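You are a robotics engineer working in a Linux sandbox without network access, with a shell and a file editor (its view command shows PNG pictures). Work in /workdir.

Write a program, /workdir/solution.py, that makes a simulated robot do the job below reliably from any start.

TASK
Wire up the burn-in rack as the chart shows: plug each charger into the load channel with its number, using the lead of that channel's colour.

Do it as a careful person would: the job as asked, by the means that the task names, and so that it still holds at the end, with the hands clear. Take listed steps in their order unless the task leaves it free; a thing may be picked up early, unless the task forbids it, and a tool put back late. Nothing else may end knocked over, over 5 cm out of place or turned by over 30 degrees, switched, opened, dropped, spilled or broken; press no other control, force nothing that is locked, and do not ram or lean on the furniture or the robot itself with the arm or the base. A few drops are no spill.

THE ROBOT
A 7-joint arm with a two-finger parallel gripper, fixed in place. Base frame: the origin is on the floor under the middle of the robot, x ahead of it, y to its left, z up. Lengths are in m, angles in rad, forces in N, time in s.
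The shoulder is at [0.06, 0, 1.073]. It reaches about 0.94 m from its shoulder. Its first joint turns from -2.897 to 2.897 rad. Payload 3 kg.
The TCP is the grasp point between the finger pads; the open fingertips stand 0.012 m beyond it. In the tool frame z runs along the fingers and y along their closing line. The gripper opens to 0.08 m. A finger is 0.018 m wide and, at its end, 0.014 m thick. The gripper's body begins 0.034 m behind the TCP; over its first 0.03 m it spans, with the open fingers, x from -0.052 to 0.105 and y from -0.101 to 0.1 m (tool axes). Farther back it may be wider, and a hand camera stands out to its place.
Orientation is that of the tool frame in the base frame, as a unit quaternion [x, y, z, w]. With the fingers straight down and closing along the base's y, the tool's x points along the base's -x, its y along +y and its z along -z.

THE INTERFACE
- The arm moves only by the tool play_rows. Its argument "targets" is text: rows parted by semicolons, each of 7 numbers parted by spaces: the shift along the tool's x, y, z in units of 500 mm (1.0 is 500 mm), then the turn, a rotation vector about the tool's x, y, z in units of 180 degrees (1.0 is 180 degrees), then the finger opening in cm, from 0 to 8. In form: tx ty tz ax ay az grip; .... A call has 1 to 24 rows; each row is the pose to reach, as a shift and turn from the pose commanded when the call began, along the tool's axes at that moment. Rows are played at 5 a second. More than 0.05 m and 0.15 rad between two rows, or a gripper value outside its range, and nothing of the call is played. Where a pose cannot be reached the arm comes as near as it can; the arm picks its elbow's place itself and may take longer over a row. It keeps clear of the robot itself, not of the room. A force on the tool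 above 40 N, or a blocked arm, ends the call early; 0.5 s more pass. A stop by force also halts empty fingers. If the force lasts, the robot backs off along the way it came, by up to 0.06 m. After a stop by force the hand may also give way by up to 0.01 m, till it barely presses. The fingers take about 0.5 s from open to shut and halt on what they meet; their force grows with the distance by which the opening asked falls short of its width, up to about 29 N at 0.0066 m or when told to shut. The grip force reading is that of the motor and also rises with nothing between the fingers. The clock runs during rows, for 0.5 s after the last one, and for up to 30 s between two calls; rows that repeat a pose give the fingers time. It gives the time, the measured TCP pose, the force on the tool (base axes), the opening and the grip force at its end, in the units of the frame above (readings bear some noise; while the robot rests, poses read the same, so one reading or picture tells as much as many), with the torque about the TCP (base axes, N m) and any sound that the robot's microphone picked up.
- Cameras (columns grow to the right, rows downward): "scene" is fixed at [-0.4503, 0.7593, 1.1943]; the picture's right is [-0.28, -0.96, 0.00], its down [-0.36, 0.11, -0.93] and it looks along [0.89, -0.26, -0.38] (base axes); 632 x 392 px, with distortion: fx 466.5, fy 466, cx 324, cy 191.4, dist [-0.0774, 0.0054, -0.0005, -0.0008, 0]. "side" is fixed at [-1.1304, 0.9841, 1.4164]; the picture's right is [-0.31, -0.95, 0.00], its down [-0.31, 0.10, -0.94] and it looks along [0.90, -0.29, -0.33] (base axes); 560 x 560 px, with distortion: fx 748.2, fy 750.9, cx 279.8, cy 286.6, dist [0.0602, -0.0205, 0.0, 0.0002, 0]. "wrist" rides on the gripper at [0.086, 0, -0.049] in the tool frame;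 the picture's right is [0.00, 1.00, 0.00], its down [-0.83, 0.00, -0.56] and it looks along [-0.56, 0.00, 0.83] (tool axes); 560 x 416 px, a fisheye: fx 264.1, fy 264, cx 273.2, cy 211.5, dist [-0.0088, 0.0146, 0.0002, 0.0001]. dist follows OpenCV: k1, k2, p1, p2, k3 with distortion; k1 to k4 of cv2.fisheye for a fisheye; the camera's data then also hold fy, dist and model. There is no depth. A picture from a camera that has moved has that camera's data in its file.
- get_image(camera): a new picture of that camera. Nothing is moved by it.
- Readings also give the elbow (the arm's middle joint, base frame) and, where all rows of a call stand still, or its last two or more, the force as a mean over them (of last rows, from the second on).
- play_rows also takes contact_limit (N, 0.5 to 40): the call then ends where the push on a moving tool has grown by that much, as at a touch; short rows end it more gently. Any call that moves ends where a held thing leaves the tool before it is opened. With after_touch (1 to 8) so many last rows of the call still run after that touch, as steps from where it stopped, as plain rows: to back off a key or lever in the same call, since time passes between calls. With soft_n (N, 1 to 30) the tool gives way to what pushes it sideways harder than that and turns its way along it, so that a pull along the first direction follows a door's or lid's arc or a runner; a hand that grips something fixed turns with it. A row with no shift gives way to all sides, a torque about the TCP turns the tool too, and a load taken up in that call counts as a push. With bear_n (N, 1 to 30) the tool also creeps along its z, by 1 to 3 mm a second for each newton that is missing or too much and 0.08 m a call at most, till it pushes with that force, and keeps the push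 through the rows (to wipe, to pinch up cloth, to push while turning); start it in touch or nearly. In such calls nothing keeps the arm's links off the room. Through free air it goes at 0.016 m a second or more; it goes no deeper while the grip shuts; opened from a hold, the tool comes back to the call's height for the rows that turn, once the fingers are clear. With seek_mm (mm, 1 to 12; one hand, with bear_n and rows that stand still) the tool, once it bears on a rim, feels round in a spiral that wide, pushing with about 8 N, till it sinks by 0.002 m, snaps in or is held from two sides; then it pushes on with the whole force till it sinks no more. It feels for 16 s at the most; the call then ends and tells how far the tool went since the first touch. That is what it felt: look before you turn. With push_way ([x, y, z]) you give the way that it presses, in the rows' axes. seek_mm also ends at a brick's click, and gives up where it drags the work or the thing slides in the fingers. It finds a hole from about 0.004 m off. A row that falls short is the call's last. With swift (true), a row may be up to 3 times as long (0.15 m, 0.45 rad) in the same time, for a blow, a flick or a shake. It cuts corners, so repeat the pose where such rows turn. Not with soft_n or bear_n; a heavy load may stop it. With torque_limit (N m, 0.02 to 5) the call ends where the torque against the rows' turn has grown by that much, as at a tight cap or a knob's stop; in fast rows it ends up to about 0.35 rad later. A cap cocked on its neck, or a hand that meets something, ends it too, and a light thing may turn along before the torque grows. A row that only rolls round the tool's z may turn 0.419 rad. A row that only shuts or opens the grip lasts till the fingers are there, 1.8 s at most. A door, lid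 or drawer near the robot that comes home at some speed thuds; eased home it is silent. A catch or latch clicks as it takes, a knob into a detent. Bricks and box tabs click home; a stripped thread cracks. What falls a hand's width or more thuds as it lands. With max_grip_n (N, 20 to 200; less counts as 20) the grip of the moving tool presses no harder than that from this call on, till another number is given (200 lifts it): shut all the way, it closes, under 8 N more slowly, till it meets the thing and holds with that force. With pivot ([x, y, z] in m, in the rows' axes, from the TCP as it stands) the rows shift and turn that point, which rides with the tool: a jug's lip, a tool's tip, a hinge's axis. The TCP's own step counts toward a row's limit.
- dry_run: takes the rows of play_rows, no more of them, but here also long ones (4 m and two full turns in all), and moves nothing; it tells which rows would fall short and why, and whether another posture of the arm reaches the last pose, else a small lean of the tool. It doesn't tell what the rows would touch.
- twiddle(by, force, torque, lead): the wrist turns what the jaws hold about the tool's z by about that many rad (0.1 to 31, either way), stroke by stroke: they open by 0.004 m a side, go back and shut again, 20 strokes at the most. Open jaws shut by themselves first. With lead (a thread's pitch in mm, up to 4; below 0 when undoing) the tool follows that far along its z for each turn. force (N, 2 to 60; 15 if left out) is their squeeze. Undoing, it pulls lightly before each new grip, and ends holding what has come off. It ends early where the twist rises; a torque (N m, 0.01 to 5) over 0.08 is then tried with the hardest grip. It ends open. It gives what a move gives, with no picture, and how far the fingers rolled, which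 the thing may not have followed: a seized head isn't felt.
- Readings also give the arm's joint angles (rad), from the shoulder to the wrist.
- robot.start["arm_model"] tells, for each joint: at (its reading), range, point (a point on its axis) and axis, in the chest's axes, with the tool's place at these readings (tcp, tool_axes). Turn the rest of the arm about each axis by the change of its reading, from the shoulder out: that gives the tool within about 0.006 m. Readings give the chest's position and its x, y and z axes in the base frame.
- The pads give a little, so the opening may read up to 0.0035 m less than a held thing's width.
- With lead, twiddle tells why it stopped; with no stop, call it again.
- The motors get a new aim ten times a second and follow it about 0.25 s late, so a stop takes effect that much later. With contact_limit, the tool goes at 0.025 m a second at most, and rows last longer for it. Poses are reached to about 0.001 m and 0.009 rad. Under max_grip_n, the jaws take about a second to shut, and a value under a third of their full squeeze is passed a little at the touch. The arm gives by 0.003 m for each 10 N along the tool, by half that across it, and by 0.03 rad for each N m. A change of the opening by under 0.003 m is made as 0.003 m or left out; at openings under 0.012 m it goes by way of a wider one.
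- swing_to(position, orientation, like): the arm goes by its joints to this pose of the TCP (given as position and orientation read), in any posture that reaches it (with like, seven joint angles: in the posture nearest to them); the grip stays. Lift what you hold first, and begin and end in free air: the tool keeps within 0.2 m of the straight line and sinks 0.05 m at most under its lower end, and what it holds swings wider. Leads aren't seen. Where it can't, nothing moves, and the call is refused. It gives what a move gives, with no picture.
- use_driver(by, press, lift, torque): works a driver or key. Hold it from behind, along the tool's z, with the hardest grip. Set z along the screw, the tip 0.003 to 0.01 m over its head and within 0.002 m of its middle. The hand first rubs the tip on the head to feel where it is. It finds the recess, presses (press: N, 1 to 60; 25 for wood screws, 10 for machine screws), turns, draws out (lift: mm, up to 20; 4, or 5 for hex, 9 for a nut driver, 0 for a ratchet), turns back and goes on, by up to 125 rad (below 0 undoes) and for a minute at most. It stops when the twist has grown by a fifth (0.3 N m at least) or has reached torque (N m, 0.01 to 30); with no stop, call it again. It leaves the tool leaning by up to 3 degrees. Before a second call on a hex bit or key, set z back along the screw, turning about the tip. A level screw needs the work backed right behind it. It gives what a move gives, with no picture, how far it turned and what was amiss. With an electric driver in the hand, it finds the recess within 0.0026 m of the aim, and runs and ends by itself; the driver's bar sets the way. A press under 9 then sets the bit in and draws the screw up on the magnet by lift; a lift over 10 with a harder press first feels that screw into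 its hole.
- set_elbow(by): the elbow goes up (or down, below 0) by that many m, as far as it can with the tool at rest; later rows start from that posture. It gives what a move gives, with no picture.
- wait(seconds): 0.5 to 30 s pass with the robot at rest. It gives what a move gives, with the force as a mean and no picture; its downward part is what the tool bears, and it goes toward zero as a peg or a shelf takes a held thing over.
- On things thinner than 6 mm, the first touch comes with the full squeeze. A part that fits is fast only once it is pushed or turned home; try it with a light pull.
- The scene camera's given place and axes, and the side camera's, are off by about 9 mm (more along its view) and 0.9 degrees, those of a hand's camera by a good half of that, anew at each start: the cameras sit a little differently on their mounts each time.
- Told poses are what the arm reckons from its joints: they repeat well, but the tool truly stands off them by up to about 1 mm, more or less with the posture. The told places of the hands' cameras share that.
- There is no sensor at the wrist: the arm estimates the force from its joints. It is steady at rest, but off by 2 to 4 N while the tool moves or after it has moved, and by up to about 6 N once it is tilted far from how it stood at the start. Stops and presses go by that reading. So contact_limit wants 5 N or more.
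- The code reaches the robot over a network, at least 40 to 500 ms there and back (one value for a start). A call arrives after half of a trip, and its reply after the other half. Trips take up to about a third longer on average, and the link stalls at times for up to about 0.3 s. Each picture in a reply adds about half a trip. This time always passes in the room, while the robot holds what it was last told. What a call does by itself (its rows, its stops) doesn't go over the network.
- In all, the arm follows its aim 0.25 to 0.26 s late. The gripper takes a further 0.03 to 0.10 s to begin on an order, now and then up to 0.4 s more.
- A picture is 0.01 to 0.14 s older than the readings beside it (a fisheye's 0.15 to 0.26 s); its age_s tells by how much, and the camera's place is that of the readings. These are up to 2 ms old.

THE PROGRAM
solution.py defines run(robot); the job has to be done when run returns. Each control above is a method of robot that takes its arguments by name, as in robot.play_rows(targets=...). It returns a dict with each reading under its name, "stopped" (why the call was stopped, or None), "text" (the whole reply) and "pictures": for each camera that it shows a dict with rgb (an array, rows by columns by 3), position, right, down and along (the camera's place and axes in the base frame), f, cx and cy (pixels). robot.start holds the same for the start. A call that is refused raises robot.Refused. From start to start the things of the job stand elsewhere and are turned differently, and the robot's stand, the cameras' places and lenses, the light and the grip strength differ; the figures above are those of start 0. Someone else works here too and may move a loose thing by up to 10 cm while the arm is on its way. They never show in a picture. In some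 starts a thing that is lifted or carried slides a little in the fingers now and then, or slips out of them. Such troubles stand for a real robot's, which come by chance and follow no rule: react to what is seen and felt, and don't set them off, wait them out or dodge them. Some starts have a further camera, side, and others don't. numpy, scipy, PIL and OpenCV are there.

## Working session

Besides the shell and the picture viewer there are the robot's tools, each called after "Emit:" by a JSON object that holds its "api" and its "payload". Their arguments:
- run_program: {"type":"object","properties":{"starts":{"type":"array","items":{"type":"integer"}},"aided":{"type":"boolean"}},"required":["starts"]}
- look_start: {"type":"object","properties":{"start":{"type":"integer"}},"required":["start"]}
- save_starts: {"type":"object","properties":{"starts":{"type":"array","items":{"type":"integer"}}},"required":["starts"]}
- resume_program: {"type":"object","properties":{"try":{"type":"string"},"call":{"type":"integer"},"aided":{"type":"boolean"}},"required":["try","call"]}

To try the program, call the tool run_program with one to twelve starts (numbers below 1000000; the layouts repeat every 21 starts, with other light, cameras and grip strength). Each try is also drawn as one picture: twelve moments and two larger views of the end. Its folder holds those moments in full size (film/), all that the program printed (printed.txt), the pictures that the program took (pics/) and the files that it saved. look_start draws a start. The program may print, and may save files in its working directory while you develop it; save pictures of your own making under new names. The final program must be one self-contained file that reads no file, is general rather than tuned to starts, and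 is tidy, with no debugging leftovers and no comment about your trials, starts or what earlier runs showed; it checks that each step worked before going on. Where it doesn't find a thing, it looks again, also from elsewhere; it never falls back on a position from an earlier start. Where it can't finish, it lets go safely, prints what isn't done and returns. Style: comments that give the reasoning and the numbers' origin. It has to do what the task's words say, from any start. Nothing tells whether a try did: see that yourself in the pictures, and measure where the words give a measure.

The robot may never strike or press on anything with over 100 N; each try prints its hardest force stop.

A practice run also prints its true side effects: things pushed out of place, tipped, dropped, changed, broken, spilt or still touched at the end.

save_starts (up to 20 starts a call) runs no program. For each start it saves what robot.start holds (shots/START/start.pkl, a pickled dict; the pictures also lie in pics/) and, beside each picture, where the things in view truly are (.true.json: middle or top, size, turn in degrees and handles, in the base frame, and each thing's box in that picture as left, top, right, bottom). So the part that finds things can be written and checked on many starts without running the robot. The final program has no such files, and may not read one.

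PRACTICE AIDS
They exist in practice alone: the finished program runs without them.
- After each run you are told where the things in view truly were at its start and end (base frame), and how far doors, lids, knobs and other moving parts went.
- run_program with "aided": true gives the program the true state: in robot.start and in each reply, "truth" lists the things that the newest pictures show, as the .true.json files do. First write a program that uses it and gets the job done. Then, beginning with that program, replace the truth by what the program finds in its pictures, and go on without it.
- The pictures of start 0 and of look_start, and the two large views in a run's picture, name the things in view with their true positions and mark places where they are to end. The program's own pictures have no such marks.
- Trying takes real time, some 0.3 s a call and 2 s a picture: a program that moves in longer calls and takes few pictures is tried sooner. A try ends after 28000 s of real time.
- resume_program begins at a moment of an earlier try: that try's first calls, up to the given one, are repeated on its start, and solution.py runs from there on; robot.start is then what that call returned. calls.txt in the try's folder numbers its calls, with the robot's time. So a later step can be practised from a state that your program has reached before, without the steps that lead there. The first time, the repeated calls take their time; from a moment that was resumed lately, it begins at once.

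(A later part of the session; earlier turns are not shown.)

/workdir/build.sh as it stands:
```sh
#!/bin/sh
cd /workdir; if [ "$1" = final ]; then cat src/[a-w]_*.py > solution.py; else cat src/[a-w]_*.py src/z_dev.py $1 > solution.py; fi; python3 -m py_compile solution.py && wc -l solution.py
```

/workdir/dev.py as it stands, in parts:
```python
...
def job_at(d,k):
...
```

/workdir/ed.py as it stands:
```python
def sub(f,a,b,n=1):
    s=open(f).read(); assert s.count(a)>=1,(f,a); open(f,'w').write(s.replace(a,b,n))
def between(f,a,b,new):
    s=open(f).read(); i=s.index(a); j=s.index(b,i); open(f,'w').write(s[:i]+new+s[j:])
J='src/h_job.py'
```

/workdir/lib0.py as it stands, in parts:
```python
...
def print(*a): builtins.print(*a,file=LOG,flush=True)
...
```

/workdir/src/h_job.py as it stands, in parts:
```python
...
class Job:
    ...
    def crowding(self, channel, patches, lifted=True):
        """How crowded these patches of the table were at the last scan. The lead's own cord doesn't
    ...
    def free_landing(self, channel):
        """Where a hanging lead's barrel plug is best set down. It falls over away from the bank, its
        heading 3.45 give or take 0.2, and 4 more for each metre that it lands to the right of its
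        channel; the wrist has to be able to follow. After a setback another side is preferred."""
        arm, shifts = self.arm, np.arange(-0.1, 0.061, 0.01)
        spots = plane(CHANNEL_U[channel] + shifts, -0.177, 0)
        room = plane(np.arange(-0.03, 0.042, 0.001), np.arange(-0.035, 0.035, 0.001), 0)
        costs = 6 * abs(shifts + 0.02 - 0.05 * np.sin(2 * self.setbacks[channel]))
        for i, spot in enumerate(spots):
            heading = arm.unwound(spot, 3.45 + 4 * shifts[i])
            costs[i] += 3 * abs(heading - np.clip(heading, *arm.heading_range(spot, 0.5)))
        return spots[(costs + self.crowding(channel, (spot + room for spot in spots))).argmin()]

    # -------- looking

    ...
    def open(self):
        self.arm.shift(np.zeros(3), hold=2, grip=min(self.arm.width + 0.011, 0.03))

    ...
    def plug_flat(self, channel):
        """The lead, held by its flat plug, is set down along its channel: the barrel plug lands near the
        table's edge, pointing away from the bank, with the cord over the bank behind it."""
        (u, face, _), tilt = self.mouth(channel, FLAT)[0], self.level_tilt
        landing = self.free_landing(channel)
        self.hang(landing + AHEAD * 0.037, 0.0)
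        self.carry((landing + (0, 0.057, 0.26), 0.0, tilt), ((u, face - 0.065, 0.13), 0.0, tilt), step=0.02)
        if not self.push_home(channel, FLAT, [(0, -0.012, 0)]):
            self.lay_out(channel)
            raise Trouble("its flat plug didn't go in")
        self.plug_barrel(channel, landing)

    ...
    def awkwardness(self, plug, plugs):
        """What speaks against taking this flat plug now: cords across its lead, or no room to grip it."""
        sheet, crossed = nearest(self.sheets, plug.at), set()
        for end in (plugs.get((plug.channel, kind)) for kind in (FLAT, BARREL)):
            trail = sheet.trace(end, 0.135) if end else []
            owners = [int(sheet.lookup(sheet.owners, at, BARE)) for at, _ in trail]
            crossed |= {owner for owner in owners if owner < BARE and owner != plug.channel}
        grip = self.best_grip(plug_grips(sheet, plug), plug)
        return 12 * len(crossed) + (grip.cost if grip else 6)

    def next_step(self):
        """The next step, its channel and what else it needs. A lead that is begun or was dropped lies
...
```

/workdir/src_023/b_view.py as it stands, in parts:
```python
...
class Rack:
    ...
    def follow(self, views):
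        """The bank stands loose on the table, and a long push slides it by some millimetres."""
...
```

View /workdir/v/a.png

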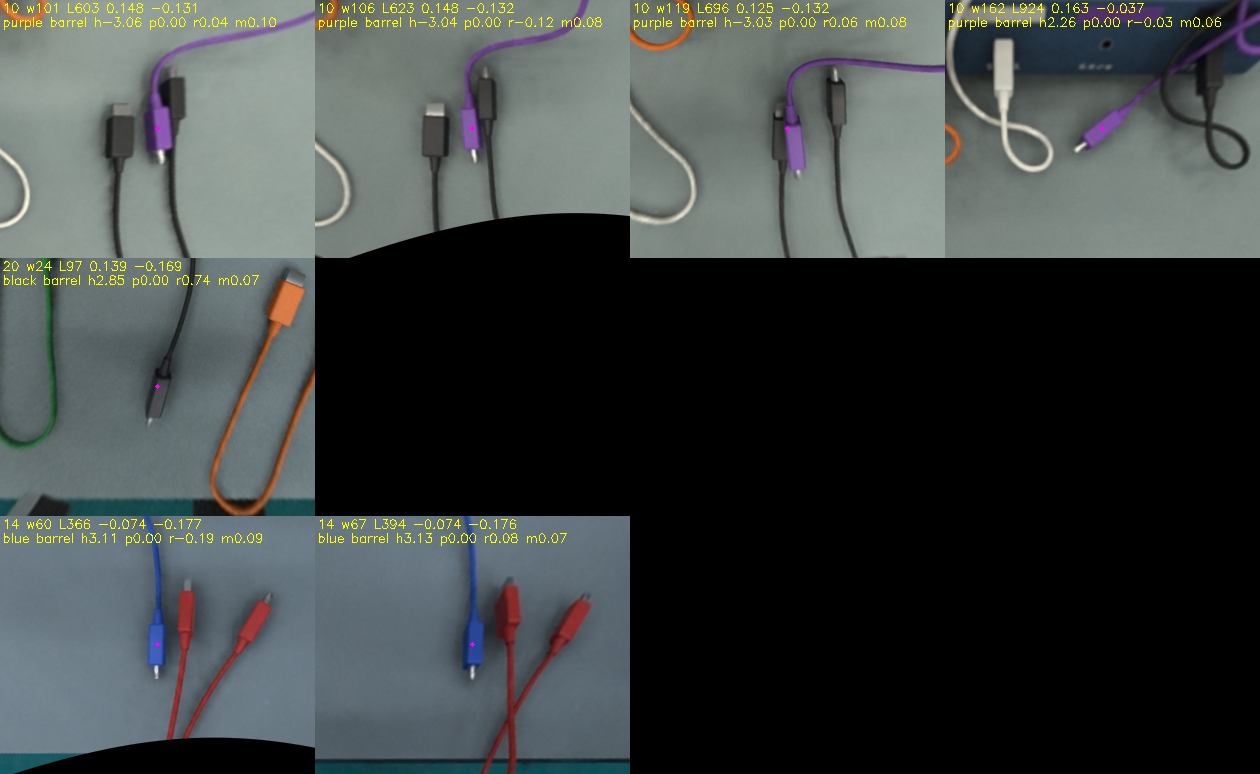

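```bash
cd /workdir && python3 - <<'E'
exec(open('/workdir/ed.py').read())
sub(J,'''        """Where a hanging lead's barrel plug is best set down. It falls over away from the bank, its
        heading 3.45 give or take 0.2, and 4 more for each metre that it lands to the right of its
        channel; the wrist has to be able to follow. After a setback another side is preferred."""''','''        """Where a hanging lead's barrel plug is best set down, and what speaks against it. It falls over away
        from the bank, its heading 3.45 give or take 0.2, and 4 more for each metre that it lands to the right
        of its channel; the wrist has to be able to follow. After a setback another side is preferred."""''')
sub(J,"        return spots[(costs + self.crowding(channel, (spot + room for spot in spots))).argmin()]\n\n    # -------- looking","        costs += self.crowding(channel, (spot + room for spot in spots))\n        return spots[costs.argmin()], costs.min()\n\n    # -------- looking")
sub(J,"landing = self.free_landing(channel)","landing, _ = self.free_landing(channel)")
sub(J,"return 12 * len(crossed) + (grip.cost if grip else 6)","return 12 * len(crossed) + (grip.cost if grip else 6) + 2 * self.free_landing(plug.channel)[1]")
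sub(J,"cords across its lead, or no room to grip it.","cords across its lead, no room to grip it, or none\n        to set its barrel plug down.")
E
./build.sh; python3 - <<'E'
exec(open('/workdir/dev.py').read())
for d,k in (('runs/023_start17',0),('runs/023_start14',0),('runs/023_start16',0),('runs/023_start10',0)):
    job=job_at(d,k); t=time.time(); s=job.next_step(); print(d,s[0].__name__,s[1],'was',job.did,'%.1fs'%(time.time()-t),[round(job.free_landing(c)[1],2) for c in range(8)])
E
```

```text
1566 solution.py
runs/023_start17 wire 1 was wire 1 [-0.39 6.4s [np.float64(0.06), np.float64(0.18), np.float64(0.56), np.float64(0.47), np.float64(0.59), np.float64(0.57), np.float64(0.7), np.float64(0.42)]
runs/023_start14 wire 1 was wire 1 [-0.37 7.8s [np.float64(0.36), np.float64(0.06), np.float64(0.02), np.float64(0.42), np.float64(1.12), np.float64(0.94), np.float64(0.52), np.float64(0.19)]
runs/023_start16 move_aside 5 was wire 7 [0.130 7.4s [np.float64(0.3), np.float64(0.0), np.float64(0.32), np.float64(0.37), np.float64(0.42), np.float64(0.34), np.float64(0.13), np.float64(0.42)]
runs/023_start10 move_aside 0 was move_aside 0  7.8s [np.float64(0.24), np.float64(0.06), np.float64(0.42), np.float64(0.27), np.float64(0.39), np.float64(0.42), np.float64(1.21), np.float64(0.55)]
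```

Emit:
{"api": "run_program", "payload": {"starts": [54,55,56,57,58,59,60,61,62,52,53,43]}}

```text
start 54: the program ran to its end; ended at 922 s after 492 calls; force stops 0; side effects: none; picture: runs/029_start54/film.png
truly, at the start (base frame, m): red lead middle [0.176, 0.523, 0.742]; red flat plug middle [0.203, 0.612, 0.745], turned -29.0 degrees; red barrel plug middle [0.238, 0.593, 0.745], turned -29.0 degrees; yellow lead middle [0.018, 0.636, 0.742]; yellow flat plug middle [0.043, 0.726, 0.745], turned -28.0 degrees; yellow barrel plug middle [0.078, 0.708, 0.745], turned -28.0 degrees; green lead middle [0.283, 0.422, 0.742]; green flat plug middle [0.333, 0.502, 0.745], turned -45.0 degrees; green barrel plug middle [0.362, 0.474, 0.745], turned -45.0 degrees; blue lead middle [0.115, 0.563, 0.742]; blue flat plug middle [0.129, 0.655, 0.745], turned -20.0 degrees; blue barrel plug middle [0.166, 0.641, 0.745], turned -20.0 degrees; orange lead middle [0.356, 0.254, 0.742]; orange flat plug middle [0.432, 0.31, 0.745], turned -66.0 degrees; orange barrel plug middle [0.448, 0.273, 0.745], turned -66.0 degrees; white lead middle [0.236, 0.464, 0.742]
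truly, at the end (base frame, m): red lead middle [0.173, 0.7, 0.791]; red flat plug middle [0.256, 0.761, 0.852], turned -45.0 degrees; red barrel plug middle [0.165, 0.71, 0.772], turned -45.0 degrees; yellow lead middle [0.212, 0.662, 0.789]; yellow flat plug middle [0.299, 0.717, 0.852], turned -45.0 degrees; yellow barrel plug middle [0.209, 0.666, 0.772], turned -45.0 degrees; green lead middle [0.258, 0.615, 0.788]; green flat plug middle [0.343, 0.674, 0.852], turned -45.0 degrees; green barrel plug middle [0.253, 0.622, 0.772], turned -45.0 degrees; blue lead middle [0.3, 0.575, 0.79]; blue flat plug middle [0.387, 0.63, 0.852], turned -45.0 degrees; blue barrel plug middle [0.297, 0.579, 0.772], turned -45.0 degrees; orange lead middle [0.345, 0.529, 0.788]; orange flat plug middle [0.431, 0.586, 0.852], turned -45.0 degrees; orange barrel plug middle [0.341, 0.535, 0.772], turned -45.0 degrees; white lead middle [0.389, 0.483, 0.788]
sim 922 real 1303 cpu 55 move_aside [#197 plug_flat: the hand was stopped, or lost what it held] unplug swing press swing swing

start 55: the program ran to its end; ended at 957 s after 528 calls; force stops 0; side effects: none; picture: runs/029_start55/film.png
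truly, at the start (base frame, m): red lead middle [0.066, 0.512, 0.742]; red flat plug middle [0.131, 0.578, 0.745], turned -57.0 degrees; red barrel plug middle [0.153, 0.545, 0.745], turned -57.0 degrees; yellow lead middle [-0.039, 0.777, 0.742]; yellow flat plug middle [0.041, 0.826, 0.745], turned -71.0 degrees; yellow barrel plug middle [0.054, 0.788, 0.745], turned -71.0 degrees; green lead middle [0.238, 0.428, 0.742]; green flat plug middle [0.288, 0.507, 0.745], turned -45.0 degrees; green barrel plug middle [0.317, 0.479, 0.745], turned -45.0 degrees; blue lead middle [0.038, 0.602, 0.742]; blue flat plug middle [0.099, 0.673, 0.745], turned -53.0 degrees; blue barrel plug middle [0.123, 0.642, 0.745], turned -53.0 degrees; orange lead middle [0.361, 0.31, 0.742]; orange flat plug middle [0.417, 0.386, 0.745], turned -49.0 degrees; orange barrel plug middle [0.443, 0.355, 0.745], turned -49.0 degrees; white lead middle [0.204, 0.501, 0.742]
truly, at the end (base frame, m): red lead middle [0.154, 0.726, 0.783]; red flat plug middle [0.22, 0.797, 0.852], turned -45.0 degrees; red barrel plug middle [0.154, 0.73, 0.772], turned -31.0 degrees; yellow lead middle [0.191, 0.688, 0.784]; yellow flat plug middle [0.264, 0.753, 0.852], turned -45.0 degrees; yellow barrel plug middle [0.198, 0.686, 0.772], turned -45.0 degrees; green lead middle [0.238, 0.641, 0.783]; green flat plug middle [0.308, 0.709, 0.852], turned -45.0 degrees; green barrel plug middle [0.242, 0.642, 0.772], turned -45.0 degrees; blue lead middle [0.278, 0.604, 0.787]; blue flat plug middle [0.352, 0.665, 0.852], turned -45.0 degrees; blue barrel plug middle [0.286, 0.598, 0.772], turned -44.0 degrees; orange lead middle [0.313, 0.582, 0.795]; orange flat plug middle [0.396, 0.621, 0.852],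 turned -45.0 degrees; orange barrel plug middle [0.33, 0.555, 0.772], turned -45.0 degrees; white lead middle [0.371, 0.509, 0.785]
sim 957 real 1455 cpu 74 swing move_aside move_aside swing swing drag [#428 shut_on: the fingers shut to 0.0010 m] [#445 shut_on: the fingers shut to 0.0014 m] lay_anew

start 56: the program ran to its end; ended at 1100 s after 469 calls; force stops 0; side effects: none; picture: runs/029_start56/film.png
truly, at the start (base frame, m): red lead middle [0.097, 0.378, 0.742]; red flat plug middle [0.134, 0.464, 0.745], turned -36.0 degrees; red barrel plug middle [0.167, 0.441, 0.745], turned -35.0 degrees; yellow lead middle [-0.109, 0.693, 0.742]; yellow flat plug middle [-0.04, 0.757, 0.745], turned -60.0 degrees; yellow barrel plug middle [-0.02, 0.722, 0.745], turned -60.0 degrees; green lead middle [0.209, 0.413, 0.742]; green flat plug middle [0.246, 0.499, 0.745], turned -35.0 degrees; green barrel plug middle [0.278, 0.476, 0.745], turned -35.0 degrees; blue lead middle [-0.025, 0.567, 0.742]; blue flat plug middle [0.022, 0.648, 0.745], turned -42.0 degrees; blue barrel plug middle [0.052, 0.621, 0.745], turned -42.0 degrees; orange lead middle [0.321, 0.204, 0.742]; orange flat plug middle [0.337, 0.296, 0.745], turned -22.0 degrees; orange barrel plug middle [0.374, 0.281, 0.745], turned -22.0 degrees; white lead middle [0.122, 0.459, 0.742]
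truly, at the end (base frame, m): red lead middle [0.111, 0.698, 0.785]; red flat plug middle [0.185, 0.761, 0.852], turned -45.0 degrees; red barrel plug middle [0.119, 0.695, 0.772], turned -45.0 degrees; yellow lead middle [0.167, 0.648, 0.786]; yellow flat plug middle [0.229, 0.717, 0.852], turned -45.0 degrees; yellow barrel plug middle [0.163, 0.65, 0.772], turned -81.0 degrees; green lead middle [0.188, 0.633, 0.789]; green flat plug middle [0.273, 0.673, 0.852], turned -46.0 degrees; green barrel plug middle [0.206, 0.607, 0.771], turned -45.0 degrees; blue lead middle [0.239, 0.571, 0.787]; blue flat plug middle [0.317, 0.63, 0.852], turned -45.0 degrees; blue barrel plug middle [0.25, 0.563, 0.771], turned -45.0 degrees; orange lead middle [0.288, 0.521, 0.785]; orange flat plug middle [0.361, 0.586, 0.852], turned -45.0 degrees; orange barrel plug middle [0.294, 0.519, 0.772], turned -45.0 degrees; white lead middle [0.329, 0.479, 0.786]
sim 1100 real 1495 cpu 65 [#109 plug_flat: its flat plug didn't go in] swing swing swing

start 57: the program ran to its end; ended at 1141 s after 576 calls; force stops 0; side effects: none; picture: runs/029_start57/film.png
truly, at the start (base frame, m): red lead middle [0.06, 0.581, 0.742]; red flat plug middle [0.141, 0.628, 0.745], turned -72.0 degrees; red barrel plug middle [0.153, 0.59, 0.745], turned -72.0 degrees; yellow lead middle [-0.11, 0.703, 0.742]; yellow flat plug middle [-0.038, 0.764, 0.745], turned -63.0 degrees; yellow barrel plug middle [-0.019, 0.728, 0.745], turned -63.0 degrees; green lead middle [0.176, 0.426, 0.742]; green flat plug middle [0.25, 0.484, 0.745], turned -65.0 degrees; green barrel plug middle [0.268, 0.448, 0.745], turned -64.0 degrees; blue lead middle [-0.057, 0.584, 0.743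]; blue flat plug middle [0.027, 0.624, 0.745], turned -77.0 degrees; blue barrel plug middle [0.036, 0.585, 0.746], turned -77.0 degrees; orange lead middle [0.292, 0.259, 0.742]; orange flat plug middle [0.361, 0.323, 0.745], turned -60.0 degrees; orange barrel plug middle [0.381, 0.289, 0.745], turned -60.0 degrees; white lead middle [0.117, 0.429, 0.744]
truly, at the end (base frame, m): red lead middle [0.112, 0.697, 0.791]; red flat plug middle [0.185, 0.761, 0.852], turned -45.0 degrees; red barrel plug middle [0.12, 0.695, 0.772], turned -45.0 degrees; yellow lead middle [0.147, 0.672, 0.789]; yellow flat plug middle [0.229, 0.717, 0.852], turned -45.0 degrees; yellow barrel plug middle [0.165, 0.652, 0.772], turned -44.0 degrees; green lead middle [0.211, 0.605, 0.784]; green flat plug middle [0.272, 0.673, 0.853], turned -45.0 degrees; green barrel plug middle [0.209, 0.609, 0.772], turned -39.0 degrees; blue lead middle [0.244, 0.574, 0.789]; blue flat plug middle [0.316, 0.629, 0.853], turned -45.0 degrees; blue barrel plug middle [0.254, 0.566, 0.772], turned -44.0 degrees; orange lead middle [0.297, 0.521, 0.785]; orange flat plug middle [0.36, 0.586, 0.853], turned -45.0 degrees; orange barrel plug middle [0.299, 0.523, 0.772], turned -44.0 degrees; white lead middle [0.341, 0.479, 0.781]
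sim 1141 real 1699 cpu 61 swing [#82 plug_barrel: its barrel plug didn't go in] unplug unplug press [#269 plug_barrel: its barrel plug didn't go in] swing swing press

start 58: the program ran to its end; ended at 833 s after 438 calls; force stops 0; side effects: none; picture: runs/029_start58/film.png
truly, at the start (base frame, m): red lead middle [0.182, 0.52, 0.742]; red flat plug middle [0.192, 0.614, 0.745], turned -18.0 degrees; red barrel plug middle [0.229, 0.599, 0.745], turned -18.0 degrees; yellow lead middle [0.043, 0.771, 0.742]; yellow flat plug middle [0.122, 0.822, 0.745], turned -70.0 degrees; yellow barrel plug middle [0.136, 0.784, 0.745], turned -70.0 degrees; green lead middle [0.289, 0.426, 0.742]; green flat plug middle [0.347, 0.5, 0.745], turned -51.0 degrees; green barrel plug middle [0.372, 0.469, 0.745], turned -51.0 degrees; blue lead middle [0.04, 0.595, 0.742]; blue flat plug middle [0.103, 0.664, 0.745], turned -55.0 degrees; blue barrel plug middle [0.127, 0.631, 0.745], turned -55.0 degrees; orange lead middle [0.313, 0.247, 0.742]; orange flat plug middle [0.377, 0.316, 0.746], turned -56.0 degrees; orange barrel plug middle [0.4, 0.281, 0.746], turned -55.0 degrees; white lead middle [0.183, 0.459, 0.744]
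truly, at the end (base frame, m): red lead middle [0.185, 0.701, 0.786]; red flat plug middle [0.256, 0.761, 0.852], turned -45.0 degrees; red barrel plug middle [0.19, 0.695, 0.772], turned -41.0 degrees; yellow lead middle [0.227, 0.653, 0.783]; yellow flat plug middle [0.299, 0.717, 0.852], turned -45.0 degrees; yellow barrel plug middle [0.233, 0.651, 0.771], turned -45.0 degrees; green lead middle [0.271, 0.607, 0.784]; green flat plug middle [0.343, 0.674, 0.852], turned -45.0 degrees; green barrel plug middle [0.277, 0.607, 0.772], turned -45.0 degrees; blue lead middle [0.323, 0.558, 0.782]; blue flat plug middle [0.387, 0.63, 0.852], turned -45.0 degrees; blue barrel plug middle [0.321, 0.563, 0.772], turned 124.0 degrees; orange lead middle [0.357, 0.522, 0.786]; orange flat plug middle [0.43, 0.585, 0.852], turned -45.0 degrees; orange barrel plug middle [0.365, 0.519, 0.772], turned -45.0 degrees; white lead middle [0.397, 0.482, 0.787]
sim 833 real 1229 cpu 55 move_aside swing swing

start 59: the program ran to its end; ended at 1493 s after 668 calls; force stops 0; side effects: none; picture: runs/029_start59/film.png
truly, at the start (base frame, m): red lead middle [0.227, 0.48, 0.743]; red flat plug middle [0.223, 0.573, 0.745], turned -8.0 degrees; red barrel plug middle [0.261, 0.566, 0.746], turned -12.0 degrees; yellow lead middle [0.145, 0.705, 0.742]; yellow flat plug middle [0.137, 0.798, 0.745], turned -7.0 degrees; yellow barrel plug middle [0.176, 0.793, 0.745], turned -7.0 degrees; green lead middle [0.328, 0.407, 0.742]; green flat plug middle [0.371, 0.491, 0.745], turned -40.0 degrees; green barrel plug middle [0.402, 0.465, 0.745], turned -40.0 degrees; blue lead middle [0.125, 0.632, 0.743]; blue flat plug middle [0.193, 0.695, 0.745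], turned -60.0 degrees; blue barrel plug middle [0.214, 0.661, 0.745], turned -60.0 degrees; orange lead middle [0.492, 0.269, 0.744]; orange flat plug middle [0.513, 0.361, 0.745], turned -27.0 degrees; orange barrel plug middle [0.548, 0.344, 0.746], turned -23.0 degrees; white lead middle [0.275, 0.494, 0.743]
truly, at the end (base frame, m): red lead middle [0.257, 0.682, 0.786]; red flat plug middle [0.327, 0.761, 0.852], turned -45.0 degrees; red barrel plug middle [0.266, 0.675, 0.771], turned -43.0 degrees; yellow lead middle [0.299, 0.642, 0.788]; yellow flat plug middle [0.37, 0.717, 0.852], turned -45.0 degrees; yellow barrel plug middle [0.311, 0.633, 0.772], turned -44.0 degrees; green lead middle [0.343, 0.598, 0.787]; green flat plug middle [0.414, 0.673, 0.852], turned -45.0 degrees; green barrel plug middle [0.356, 0.59, 0.772], turned -43.0 degrees; blue lead middle [0.387, 0.558, 0.788]; blue flat plug middle [0.458, 0.629, 0.852], turned -45.0 degrees; blue barrel plug middle [0.4, 0.547, 0.772], turned -44.0 degrees; orange lead middle [0.436, 0.506, 0.784]; orange flat plug middle [0.502, 0.585, 0.852], turned -45.0 degrees; orange barrel plug middle [0.445, 0.504, 0.772], turned -43.0 degrees; white lead middle [0.486, 0.459, 0.82]
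sim 1492 real 1819 cpu 93 move_aside move_aside [#164 choose: there is no room to grip its lead] [#176 choose: there is no room to grip its lead] [#191 shut_on: the fingers shut to 0.0000 m] swing [#393 plug_barrel: its barrel plug didn't go in] unplug lay_anew lay_anew [#564 shut_on: the fingers shut to 0.0171 m] [#581 shut_on: the fingers shut to 0.0171 m] lay_anew

start 60: the program ran to its end; ended at 1256 s after 688 calls; force stops 0; side effects: none; picture: runs/029_start60/film.png
truly, at the start (base frame, m): red lead middle [0.378, 0.219, 0.744]; red flat plug middle [0.455, 0.276, 0.745], turned -63.0 degrees; red barrel plug middle [0.467, 0.236, 0.745], turned -63.0 degrees; yellow lead middle [0.357, 0.524, 0.742]; yellow flat plug middle [0.425, 0.589, 0.745], turned -59.0 degrees; yellow barrel plug middle [0.446, 0.555, 0.745], turned -59.0 degrees; green lead middle [0.574, 0.144, 0.742]; green flat plug middle [0.622, 0.224, 0.745], turned -43.0 degrees; green barrel plug middle [0.651, 0.197, 0.745], turned -43.0 degrees; blue lead middle [0.374, 0.243, 0.743]; blue flat plug middle [0.388, 0.333, 0.745], turned -26.0 degrees; blue barrel plug middle [0.427, 0.321, 0.745], turned -20.0 degrees; orange lead middle [0.675, -0.039, 0.742]; orange flat plug middle [0.711, 0.048, 0.745], turned -35.0 degrees; orange barrel plug middle [0.744, 0.025, 0.745], turned -35.0 degrees; white lead middle [0.514, 0.202, 0.742]
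truly, at the end (base frame, m): red lead middle [0.463, 0.417, 0.786]; red flat plug middle [0.539, 0.478, 0.852], turned -45.0 degrees; red barrel plug middle [0.473, 0.412, 0.772], turned -45.0 degrees; yellow lead middle [0.509, 0.369, 0.786]; yellow flat plug middle [0.583, 0.434, 0.852], turned -45.0 degrees; yellow barrel plug middle [0.516, 0.367, 0.773], turned -44.0 degrees; green lead middle [0.558, 0.321, 0.784]; green flat plug middle [0.627, 0.39, 0.852], turned -45.0 degrees; green barrel plug middle [0.56, 0.324, 0.772], turned 166.0 degrees; blue lead middle [0.591, 0.29, 0.788]; blue flat plug middle [0.67, 0.346, 0.852], turned -45.0 degrees; blue barrel plug middle [0.604, 0.28, 0.772], turned -44.0 degrees; orange lead middle [0.616, 0.268, 0.797]; orange flat plug middle [0.714, 0.303, 0.852], turned -46.0 degrees; orange barrel plug middle [0.648, 0.236, 0.772], turned 69.0 degrees; white lead middle [0.672, 0.21, 0.784]
sim 1256 real 1824 cpu 94 move_aside unplug move_aside swing [#295 shut_on: the fingers didn't get down] [#312 shut_on: the fingers shut to 0.0202 m] lay_anew swing swing [#504 look_for: its flat plug isn't in sight] [#518 look_for: its flat plug isn't in sight] lay_anew [#554 look_for: its flat plug isn't in sight] [#568 look_for: its flat plug isn't in sight] lay_anew lay_anew swing

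start 61: the program ran to its end; ended at 1148 s after 504 calls; force stops 0; side effects: none; picture: runs/029_start61/film.png
truly, at the start (base frame, m): red lead middle [0.395, 0.355, 0.744]; red flat plug middle [0.484, 0.383, 0.745], turned -84.0 degrees; red barrel plug middle [0.488, 0.343, 0.746], turned -85.0 degrees; yellow lead middle [0.391, 0.499, 0.743]; yellow flat plug middle [0.456, 0.566, 0.745], turned -57.0 degrees; yellow barrel plug middle [0.478, 0.533, 0.746], turned -56.0 degrees; green lead middle [0.437, 0.234, 0.742]; green flat plug middle [0.53, 0.225, 0.745], turned -108.0 degrees; green barrel plug middle [0.517, 0.187, 0.745], turned -108.0 degrees; blue lead middle [0.418, 0.472, 0.744]; blue flat plug middle [0.511, 0.463, 0.745], turned -108.0 degrees; blue barrel plug middle [0.499, 0.425, 0.745], turned -107.0 degrees; orange lead middle [0.384, -0.026, 0.742]; orange flat plug middle [0.468, 0.015, 0.745], turned -77.0 degrees; orange barrel plug middle [0.478, -0.024, 0.745], turned -77.0 degrees; white lead middle [0.419, 0.313, 0.742]
truly, at the end (base frame, m): red lead middle [0.573, 0.452, 0.782]; red flat plug middle [0.669, 0.457, 0.852], turned -90.0 degrees; red barrel plug middle [0.576, 0.456, 0.771], turned -26.0 degrees; yellow lead middle [0.573, 0.371, 0.788]; yellow flat plug middle [0.669, 0.395, 0.853], turned 90.0 degrees; yellow barrel plug middle [0.577, 0.394, 0.772], turned -2.0 degrees; green lead middle [0.574, 0.336, 0.783]; green flat plug middle [0.669, 0.333, 0.852], turned -90.0 degrees; green barrel plug middle [0.578, 0.332, 0.772], turned -89.0 degrees; blue lead middle [0.574, 0.283, 0.786]; blue flat plug middle [0.669, 0.271, 0.852], turned -90.0 degrees; blue barrel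 plug middle [0.578, 0.27, 0.772], turned -89.0 degrees; orange lead middle [0.573, 0.213, 0.784]; orange flat plug middle [0.669, 0.209, 0.852], turned -90.0 degrees; orange barrel plug middle [0.579, 0.208, 0.772], turned -89.0 degrees; white lead middle [0.575, 0.153, 0.784]
sim 1148 real 1683 cpu 67 [#76 plug_barrel: its barrel plug didn't go in] move_aside swing unplug swing

start 62: the program ran to its end; ended at 879 s after 455 calls; force stops 0; side effects: none; picture: runs/029_start62/film.png
truly, at the start (base frame, m): red lead middle [0.606, -0.107, 0.742]; red flat plug middle [0.696, -0.133, 0.745], turned -119.0 degrees; red barrel plug middle [0.677, -0.168, 0.745], turned -119.0 degrees; yellow lead middle [0.832, -0.041, 0.742]; yellow flat plug middle [0.925, -0.034, 0.745], turned -98.0 degrees; yellow barrel plug middle [0.92, -0.073, 0.745], turned -98.0 degrees; green lead middle [0.521, -0.239, 0.742]; green flat plug middle [0.6, -0.29, 0.745], turned -135.0 degrees; green barrel plug middle [0.572, -0.318, 0.745], turned -135.0 degrees; blue lead middle [0.677, -0.055, 0.742]; blue flat plug middle [0.767, -0.078, 0.745], turned -117.0 degrees; blue barrel plug middle [0.749, -0.114, 0.745], turned -117.0 degrees; orange lead middle [0.365, -0.325, 0.742]; orange flat plug middle [0.419, -0.402, 0.745], turned -157.0 degrees; orange barrel plug middle [0.382, -0.417, 0.745], turned -157.0 degrees; white lead middle [0.577, -0.202, 0.742]
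truly, at the end (base frame, m): red lead middle [0.808, -0.144, 0.788]; red flat plug middle [0.867, -0.22, 0.852], turned -135.0 degrees; red barrel plug middle [0.801, -0.154, 0.772], turned -135.0 degrees; yellow lead middle [0.756, -0.195, 0.784]; yellow flat plug middle [0.823, -0.264, 0.852], turned -135.0 degrees; yellow barrel plug middle [0.757, -0.198, 0.773], turned -135.0 degrees; green lead middle [0.709, -0.241, 0.784]; green flat plug middle [0.78, -0.308, 0.852], turned -135.0 degrees; green barrel plug middle [0.713, -0.242, 0.772], turned 65.0 degrees; blue lead middle [0.667, -0.287, 0.782]; blue flat plug middle [0.736, -0.352, 0.852], turned -135.0 degrees; blue barrel plug middle [0.669, -0.286, 0.772], turned -135.0 degrees; orange lead middle [0.623, -0.328, 0.782]; orange flat plug middle [0.692, -0.396, 0.852], turned -135.0 degrees; orange barrel plug middle [0.625, -0.33, 0.772], turned -134.0 degrees; white lead middle [0.58, -0.373, 0.782]
sim 879 real 1289 cpu 59 drag move_aside swing swing

start 52: the program ran to its end; ended at 1478 s after 772 calls; force stops 0; side effects: none; picture: runs/029_start52/film.png
truly, at the start (base frame, m): red lead middle [0.184, 0.469, 0.742]; red flat plug middle [0.22, 0.555, 0.745], turned -35.0 degrees; red barrel plug middle [0.253, 0.532, 0.745], turned -35.0 degrees; yellow lead middle [0.052, 0.681, 0.742]; yellow flat plug middle [0.086, 0.768, 0.745], turned -34.0 degrees; yellow barrel plug middle [0.119, 0.746, 0.745], turned -34.0 degrees; green lead middle [0.326, 0.341, 0.742]; green flat plug middle [0.342, 0.433, 0.745], turned -26.0 degrees; green barrel plug middle [0.38, 0.419, 0.745], turned -23.0 degrees; blue lead middle [0.11, 0.601, 0.742]; blue flat plug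 middle [0.16, 0.68, 0.745], turned -44.0 degrees; blue barrel plug middle [0.189, 0.652, 0.745], turned -44.0 degrees; orange lead middle [0.39, 0.209, 0.742]; orange flat plug middle [0.458, 0.274, 0.745], turned -59.0 degrees; orange barrel plug middle [0.479, 0.24, 0.746], turned -59.0 degrees; white lead middle [0.28, 0.434, 0.742]
truly, at the end (base frame, m): red lead middle [0.221, 0.663, 0.79]; red flat plug middle [0.306, 0.72, 0.852], turned -45.0 degrees; red barrel plug middle [0.225, 0.659, 0.772], turned -45.0 degrees; yellow lead middle [0.283, 0.602, 0.789]; yellow flat plug middle [0.35, 0.676, 0.852], turned -45.0 degrees; yellow barrel plug middle [0.269, 0.615, 0.772], turned -42.0 degrees; green lead middle [0.303, 0.594, 0.79]; green flat plug middle [0.393, 0.633, 0.852], turned -45.0 degrees; green barrel plug middle [0.313, 0.572, 0.772], turned -45.0 degrees; blue lead middle [0.355, 0.529, 0.789]; blue flat plug middle [0.437, 0.589, 0.852], turned -45.0 degrees; blue barrel plug middle [0.356, 0.528, 0.772], turned -45.0 degrees; orange lead middle [0.4, 0.483, 0.79]; orange flat plug middle [0.481, 0.545, 0.852], turned -45.0 degrees; orange barrel plug middle [0.4, 0.484, 0.772], turned -44.0 degrees; white lead middle [0.449, 0.434, 0.793]
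sim 1478 real 2099 cpu 111 swing move_aside unplug move_aside move_aside [#232 take: its barrel plug can't be gripped] [#244 take: its barrel plug can't be gripped] unplug rehang press move_aside [#441 plug_barrel: its barrel plug didn't go in] [#481 plug_barrel: its barrel plug didn't go in] unplug rehang press swing drag [#720 plug_barrel: its barrel plug didn't go in] press

start 53: the program ran to its end; ended at 1234 s after 548 calls; force stops 0; side effects: none; picture: runs/029_start53/film.png
truly, at the start (base frame, m): red lead middle [0.19, 0.517, 0.742]; red flat plug middle [0.244, 0.593, 0.745], turned -47.0 degrees; red barrel plug middle [0.271, 0.564, 0.745], turned -47.0 degrees; yellow lead middle [0.074, 0.704, 0.742]; yellow flat plug middle [0.138, 0.772, 0.745], turned -56.0 degrees; yellow barrel plug middle [0.161, 0.739, 0.745], turned -56.0 degrees; green lead middle [0.346, 0.399, 0.742]; green flat plug middle [0.397, 0.478, 0.745], turned -46.0 degrees; green barrel plug middle [0.425, 0.449, 0.745], turned -46.0 degrees; blue lead middle [0.145, 0.587, 0.742]; blue flat plug middle [0.187, 0.67, 0.745], turned -39.0 degrees; blue barrel plug middle [0.218, 0.645, 0.745], turned -39.0 degrees; orange lead middle [0.484, 0.271, 0.744]; orange flat plug middle [0.519, 0.359, 0.745], turned -34.0 degrees; orange barrel plug middle [0.553, 0.335, 0.746], turned -35.0 degrees; white lead middle [0.275, 0.439, 0.742]
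truly, at the end (base frame, m): red lead middle [0.239, 0.701, 0.791]; red flat plug middle [0.326, 0.761, 0.852], turned -45.0 degrees; red barrel plug middle [0.239, 0.701, 0.772], turned -44.0 degrees; yellow lead middle [0.283, 0.657, 0.792]; yellow flat plug middle [0.37, 0.717, 0.852], turned -45.0 degrees; yellow barrel plug middle [0.283, 0.657, 0.772], turned -44.0 degrees; green lead middle [0.329, 0.612, 0.788]; green flat plug middle [0.414, 0.674, 0.852], turned -45.0 degrees; green barrel plug middle [0.327, 0.614, 0.772], turned -44.0 degrees; blue lead middle [0.371, 0.57, 0.79]; blue flat plug middle [0.458, 0.63, 0.852], turned -45.0 degrees; blue barrel plug middle [0.371, 0.57, 0.771], turned -44.0 degrees; orange lead middle [0.42, 0.522, 0.789]; orange flat plug middle [0.502, 0.586, 0.852], turned -45.0 degrees; orange barrel plug middle [0.415, 0.527, 0.772], turned -44.0 degrees; white lead middle [0.462, 0.484, 0.786]
sim 1234 real 1566 cpu 78 swing move_aside move_aside swing move_aside [#236 choose: there is no room to grip its lead] [#259 shut_on: the fingers shut to 0.0014 m] lay_anew swing

start 43: the program ran to its end; ended at 987 s after 513 calls; force stops 0; side effects: none; picture: runs/029_start43/film.png
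truly, at the start (base frame, m): red lead middle [0.575, 0.299, 0.742]; red flat plug middle [0.664, 0.33, 0.745], turned -83.0 degrees; red barrel plug middle [0.669, 0.29, 0.745], turned -83.0 degrees; yellow lead middle [0.655, 0.534, 0.742]; yellow flat plug middle [0.748, 0.548, 0.745], turned -94.0 degrees; yellow barrel plug middle [0.745, 0.508, 0.745], turned -94.0 degrees; green lead middle [0.569, 0.115, 0.744]; green flat plug middle [0.652, 0.155, 0.745], turned -76.0 degrees; green barrel plug middle [0.662, 0.122, 0.746], turned -74.0 degrees; blue lead middle [0.531, 0.438, 0.742]; blue flat plug middle [0.624, 0.445, 0.745], turned -98.0 degrees; blue barrel plug middle [0.618, 0.406, 0.745], turned -98.0 degrees; orange lead middle [0.59, -0.044, 0.742]; orange flat plug middle [0.677, -0.011, 0.745], turned -81.0 degrees; orange barrel plug middle [0.683, -0.05, 0.745], turned -81.0 degrees; white lead middle [0.592, 0.238, 0.742]
truly, at the end (base frame, m): red lead middle [0.717, 0.421, 0.794]; red flat plug middle [0.819, 0.407, 0.852], turned -90.0 degrees; red barrel plug middle [0.713, 0.418, 0.773], turned -87.0 degrees; yellow lead middle [0.725, 0.382, 0.792]; yellow flat plug middle [0.819, 0.345, 0.852], turned -90.0 degrees; yellow barrel plug middle [0.714, 0.356, 0.771], turned -90.0 degrees; green lead middle [0.713, 0.298, 0.789]; green flat plug middle [0.819, 0.283, 0.852], turned -90.0 degrees; green barrel plug middle [0.714, 0.294, 0.771], turned -90.0 degrees; blue lead middle [0.716, 0.223, 0.787]; blue flat plug middle [0.819, 0.221, 0.852], turned -90.0 degrees; blue barrel plug middle [0.715, 0.232, 0.772], turned -89.0 degrees; orange lead middle [0.714, 0.172, 0.79]; orange flat plug middle [0.819, 0.159, 0.852],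 turned -90.0 degrees; orange barrel plug middle [0.715, 0.17, 0.772], turned -89.0 degrees; white lead middle [0.714, 0.113, 0.79]
sim 987 real 1436 cpu 61 move_aside move_aside [#161 plug_barrel: its barrel plug didn't go in] swing drag
```

```bash
cd /workdir; ls; wc -l src/*; cat build.sh brief.sh fin3.py; ls runs | tail -30
```

```text
__pycache__
ba0.py
ba1.py
banks.pkl
brief.sh
build.sh
crop.py
dev.py
ed.py
fin.py
fin2.py
fin3.py
full.py
g0.pkl
g1.pkl
geo.py
hand.py
lib0.py
mid.py
mkres.py
mont.py
pics
poised.pkl
runs
see.py
shots
solution.py
src
src_022
src_023
start0
t1.py
t10.py
t11.py
t12.py
t13.py
t14.py
t15.py
t16.py
t17.py
t18.py
t19.py
t2.py
t20.py
t21.py
t22.py
t23.py
t24.py
t25.py
t26.py
t27.py
t28.py
t29.py
t3.py
t30.py
t31.py
t32.py
t4.py
t5.py
t6.py
t7.py
t8.py
t9.py
t_mont.py
v
why.py
   81 src/a_head.py
  270 src/b_view.py
  262 src/c_leads.py
  143 src/d_arm.py
   48 src/e_survey.py
   89 src/f_grip.py
   85 src/g_push.py
  502 src/h_job.py
   13 src/x_probe.py
   11 src/x_survey.py
   86 src/z_dev.py
 1590 total
#!/bin/sh
cd /workdir; if [ "$1" = final ]; then cat src/[a-w]_*.py > solution.py; else cat src/[a-w]_*.py src/z_dev.py $1 > solution.py; fi; python3 -m py_compile solution.py && wc -l solution.py
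#!/bin/sh
# brief.sh dir from to : the log without the moves that went as planned
sed -n "${2:-1},${3:-9999}p" $1/log.txt | grep -nE "[<>!] |stopped|heard|SWING" | grep -vE "> (take|look_for|free_|choose|scan|shut_on|gap)|< (scan|free|look_for)|TRUE" | sed -e 's/ Q \[[^]]*\]//' -e 's/stopped in row \([0-9]*\): the force on the tool changed.*/TOUCH\1/' -e 's/the tool went since.*first touch//' | cut -c1-${W:-150}
# fin3.py dirs... : the closing close-ups, rectified
exec(open('dev.py').read())
def closing(d):
    L=open(d+'/log.txt').read().split('\n'); I=[i for i,l in enumerate(L) if '> inspect' in l]
    if not I: return None,None
    w=[int(m.group(1)) for x in L[I[-1]:] for m in [re.search(r'look w(\d+)',x)] if m][:4]
    V=[loadv(f'{d}/w{k:03d}.pkl') for k in w]; m=V[0].meta
    r=Rack(V[0].frame); r.adopt(np.array([*m['mount'],*m['frame'],*m['chargers'][:4],0,0,0,np.pi/2])); r.follow(V)
    return V,r
if __name__=='__main__' and len(sys.argv)>1 and sys.argv[0]=='fin3.py':
  ims=[]
  for d in sys.argv[1:]:
    V,r=closing(d); rows=[]
    if not V: continue
    for kind in (0,1):
        row=[]
        for k in range(8):
            v=V[k//2]
            G=plane(np.arange(-0.016,0.016,0.0004)+CHANNEL_U[k],np.arange(0.008,-0.046,-0.0004),0)
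            g=(r.chargers.out(G+UP*(PORT_H+0.0045)),r.bank.out(G+UP*(SOCKET_H+0.0055)))[kind]
            im,seen=v.sample(g); im=im[:,:,::-1].copy(); im[~seen]//=3
            for n in (-0.001,-0.029): y=int((0.008-n)/0.0004); im[y,:12]=im[y,-12:]=(255,0,255)
            row.append(im)
        rows.append(np.hstack(row))
    im=np.vstack(rows); cv2.putText(im,d[-8:],(2,12),0,.45,(0,255,255),1); ims.append(im)
  mont(ims,2,'v/a.png')
022_start32
023_start1
023_start10
023_start12
023_start13
023_start14
023_start15
023_start16
023_start17
023_start18
023_start19
023_start2
023_start20
024_start12
025_start12
026_start14
027_start14
028_start17
029_start43
029_start52
029_start53
029_start54
029_start55
029_start56
029_start57
029_start58
029_start59
029_start60
029_start61
029_start62
```

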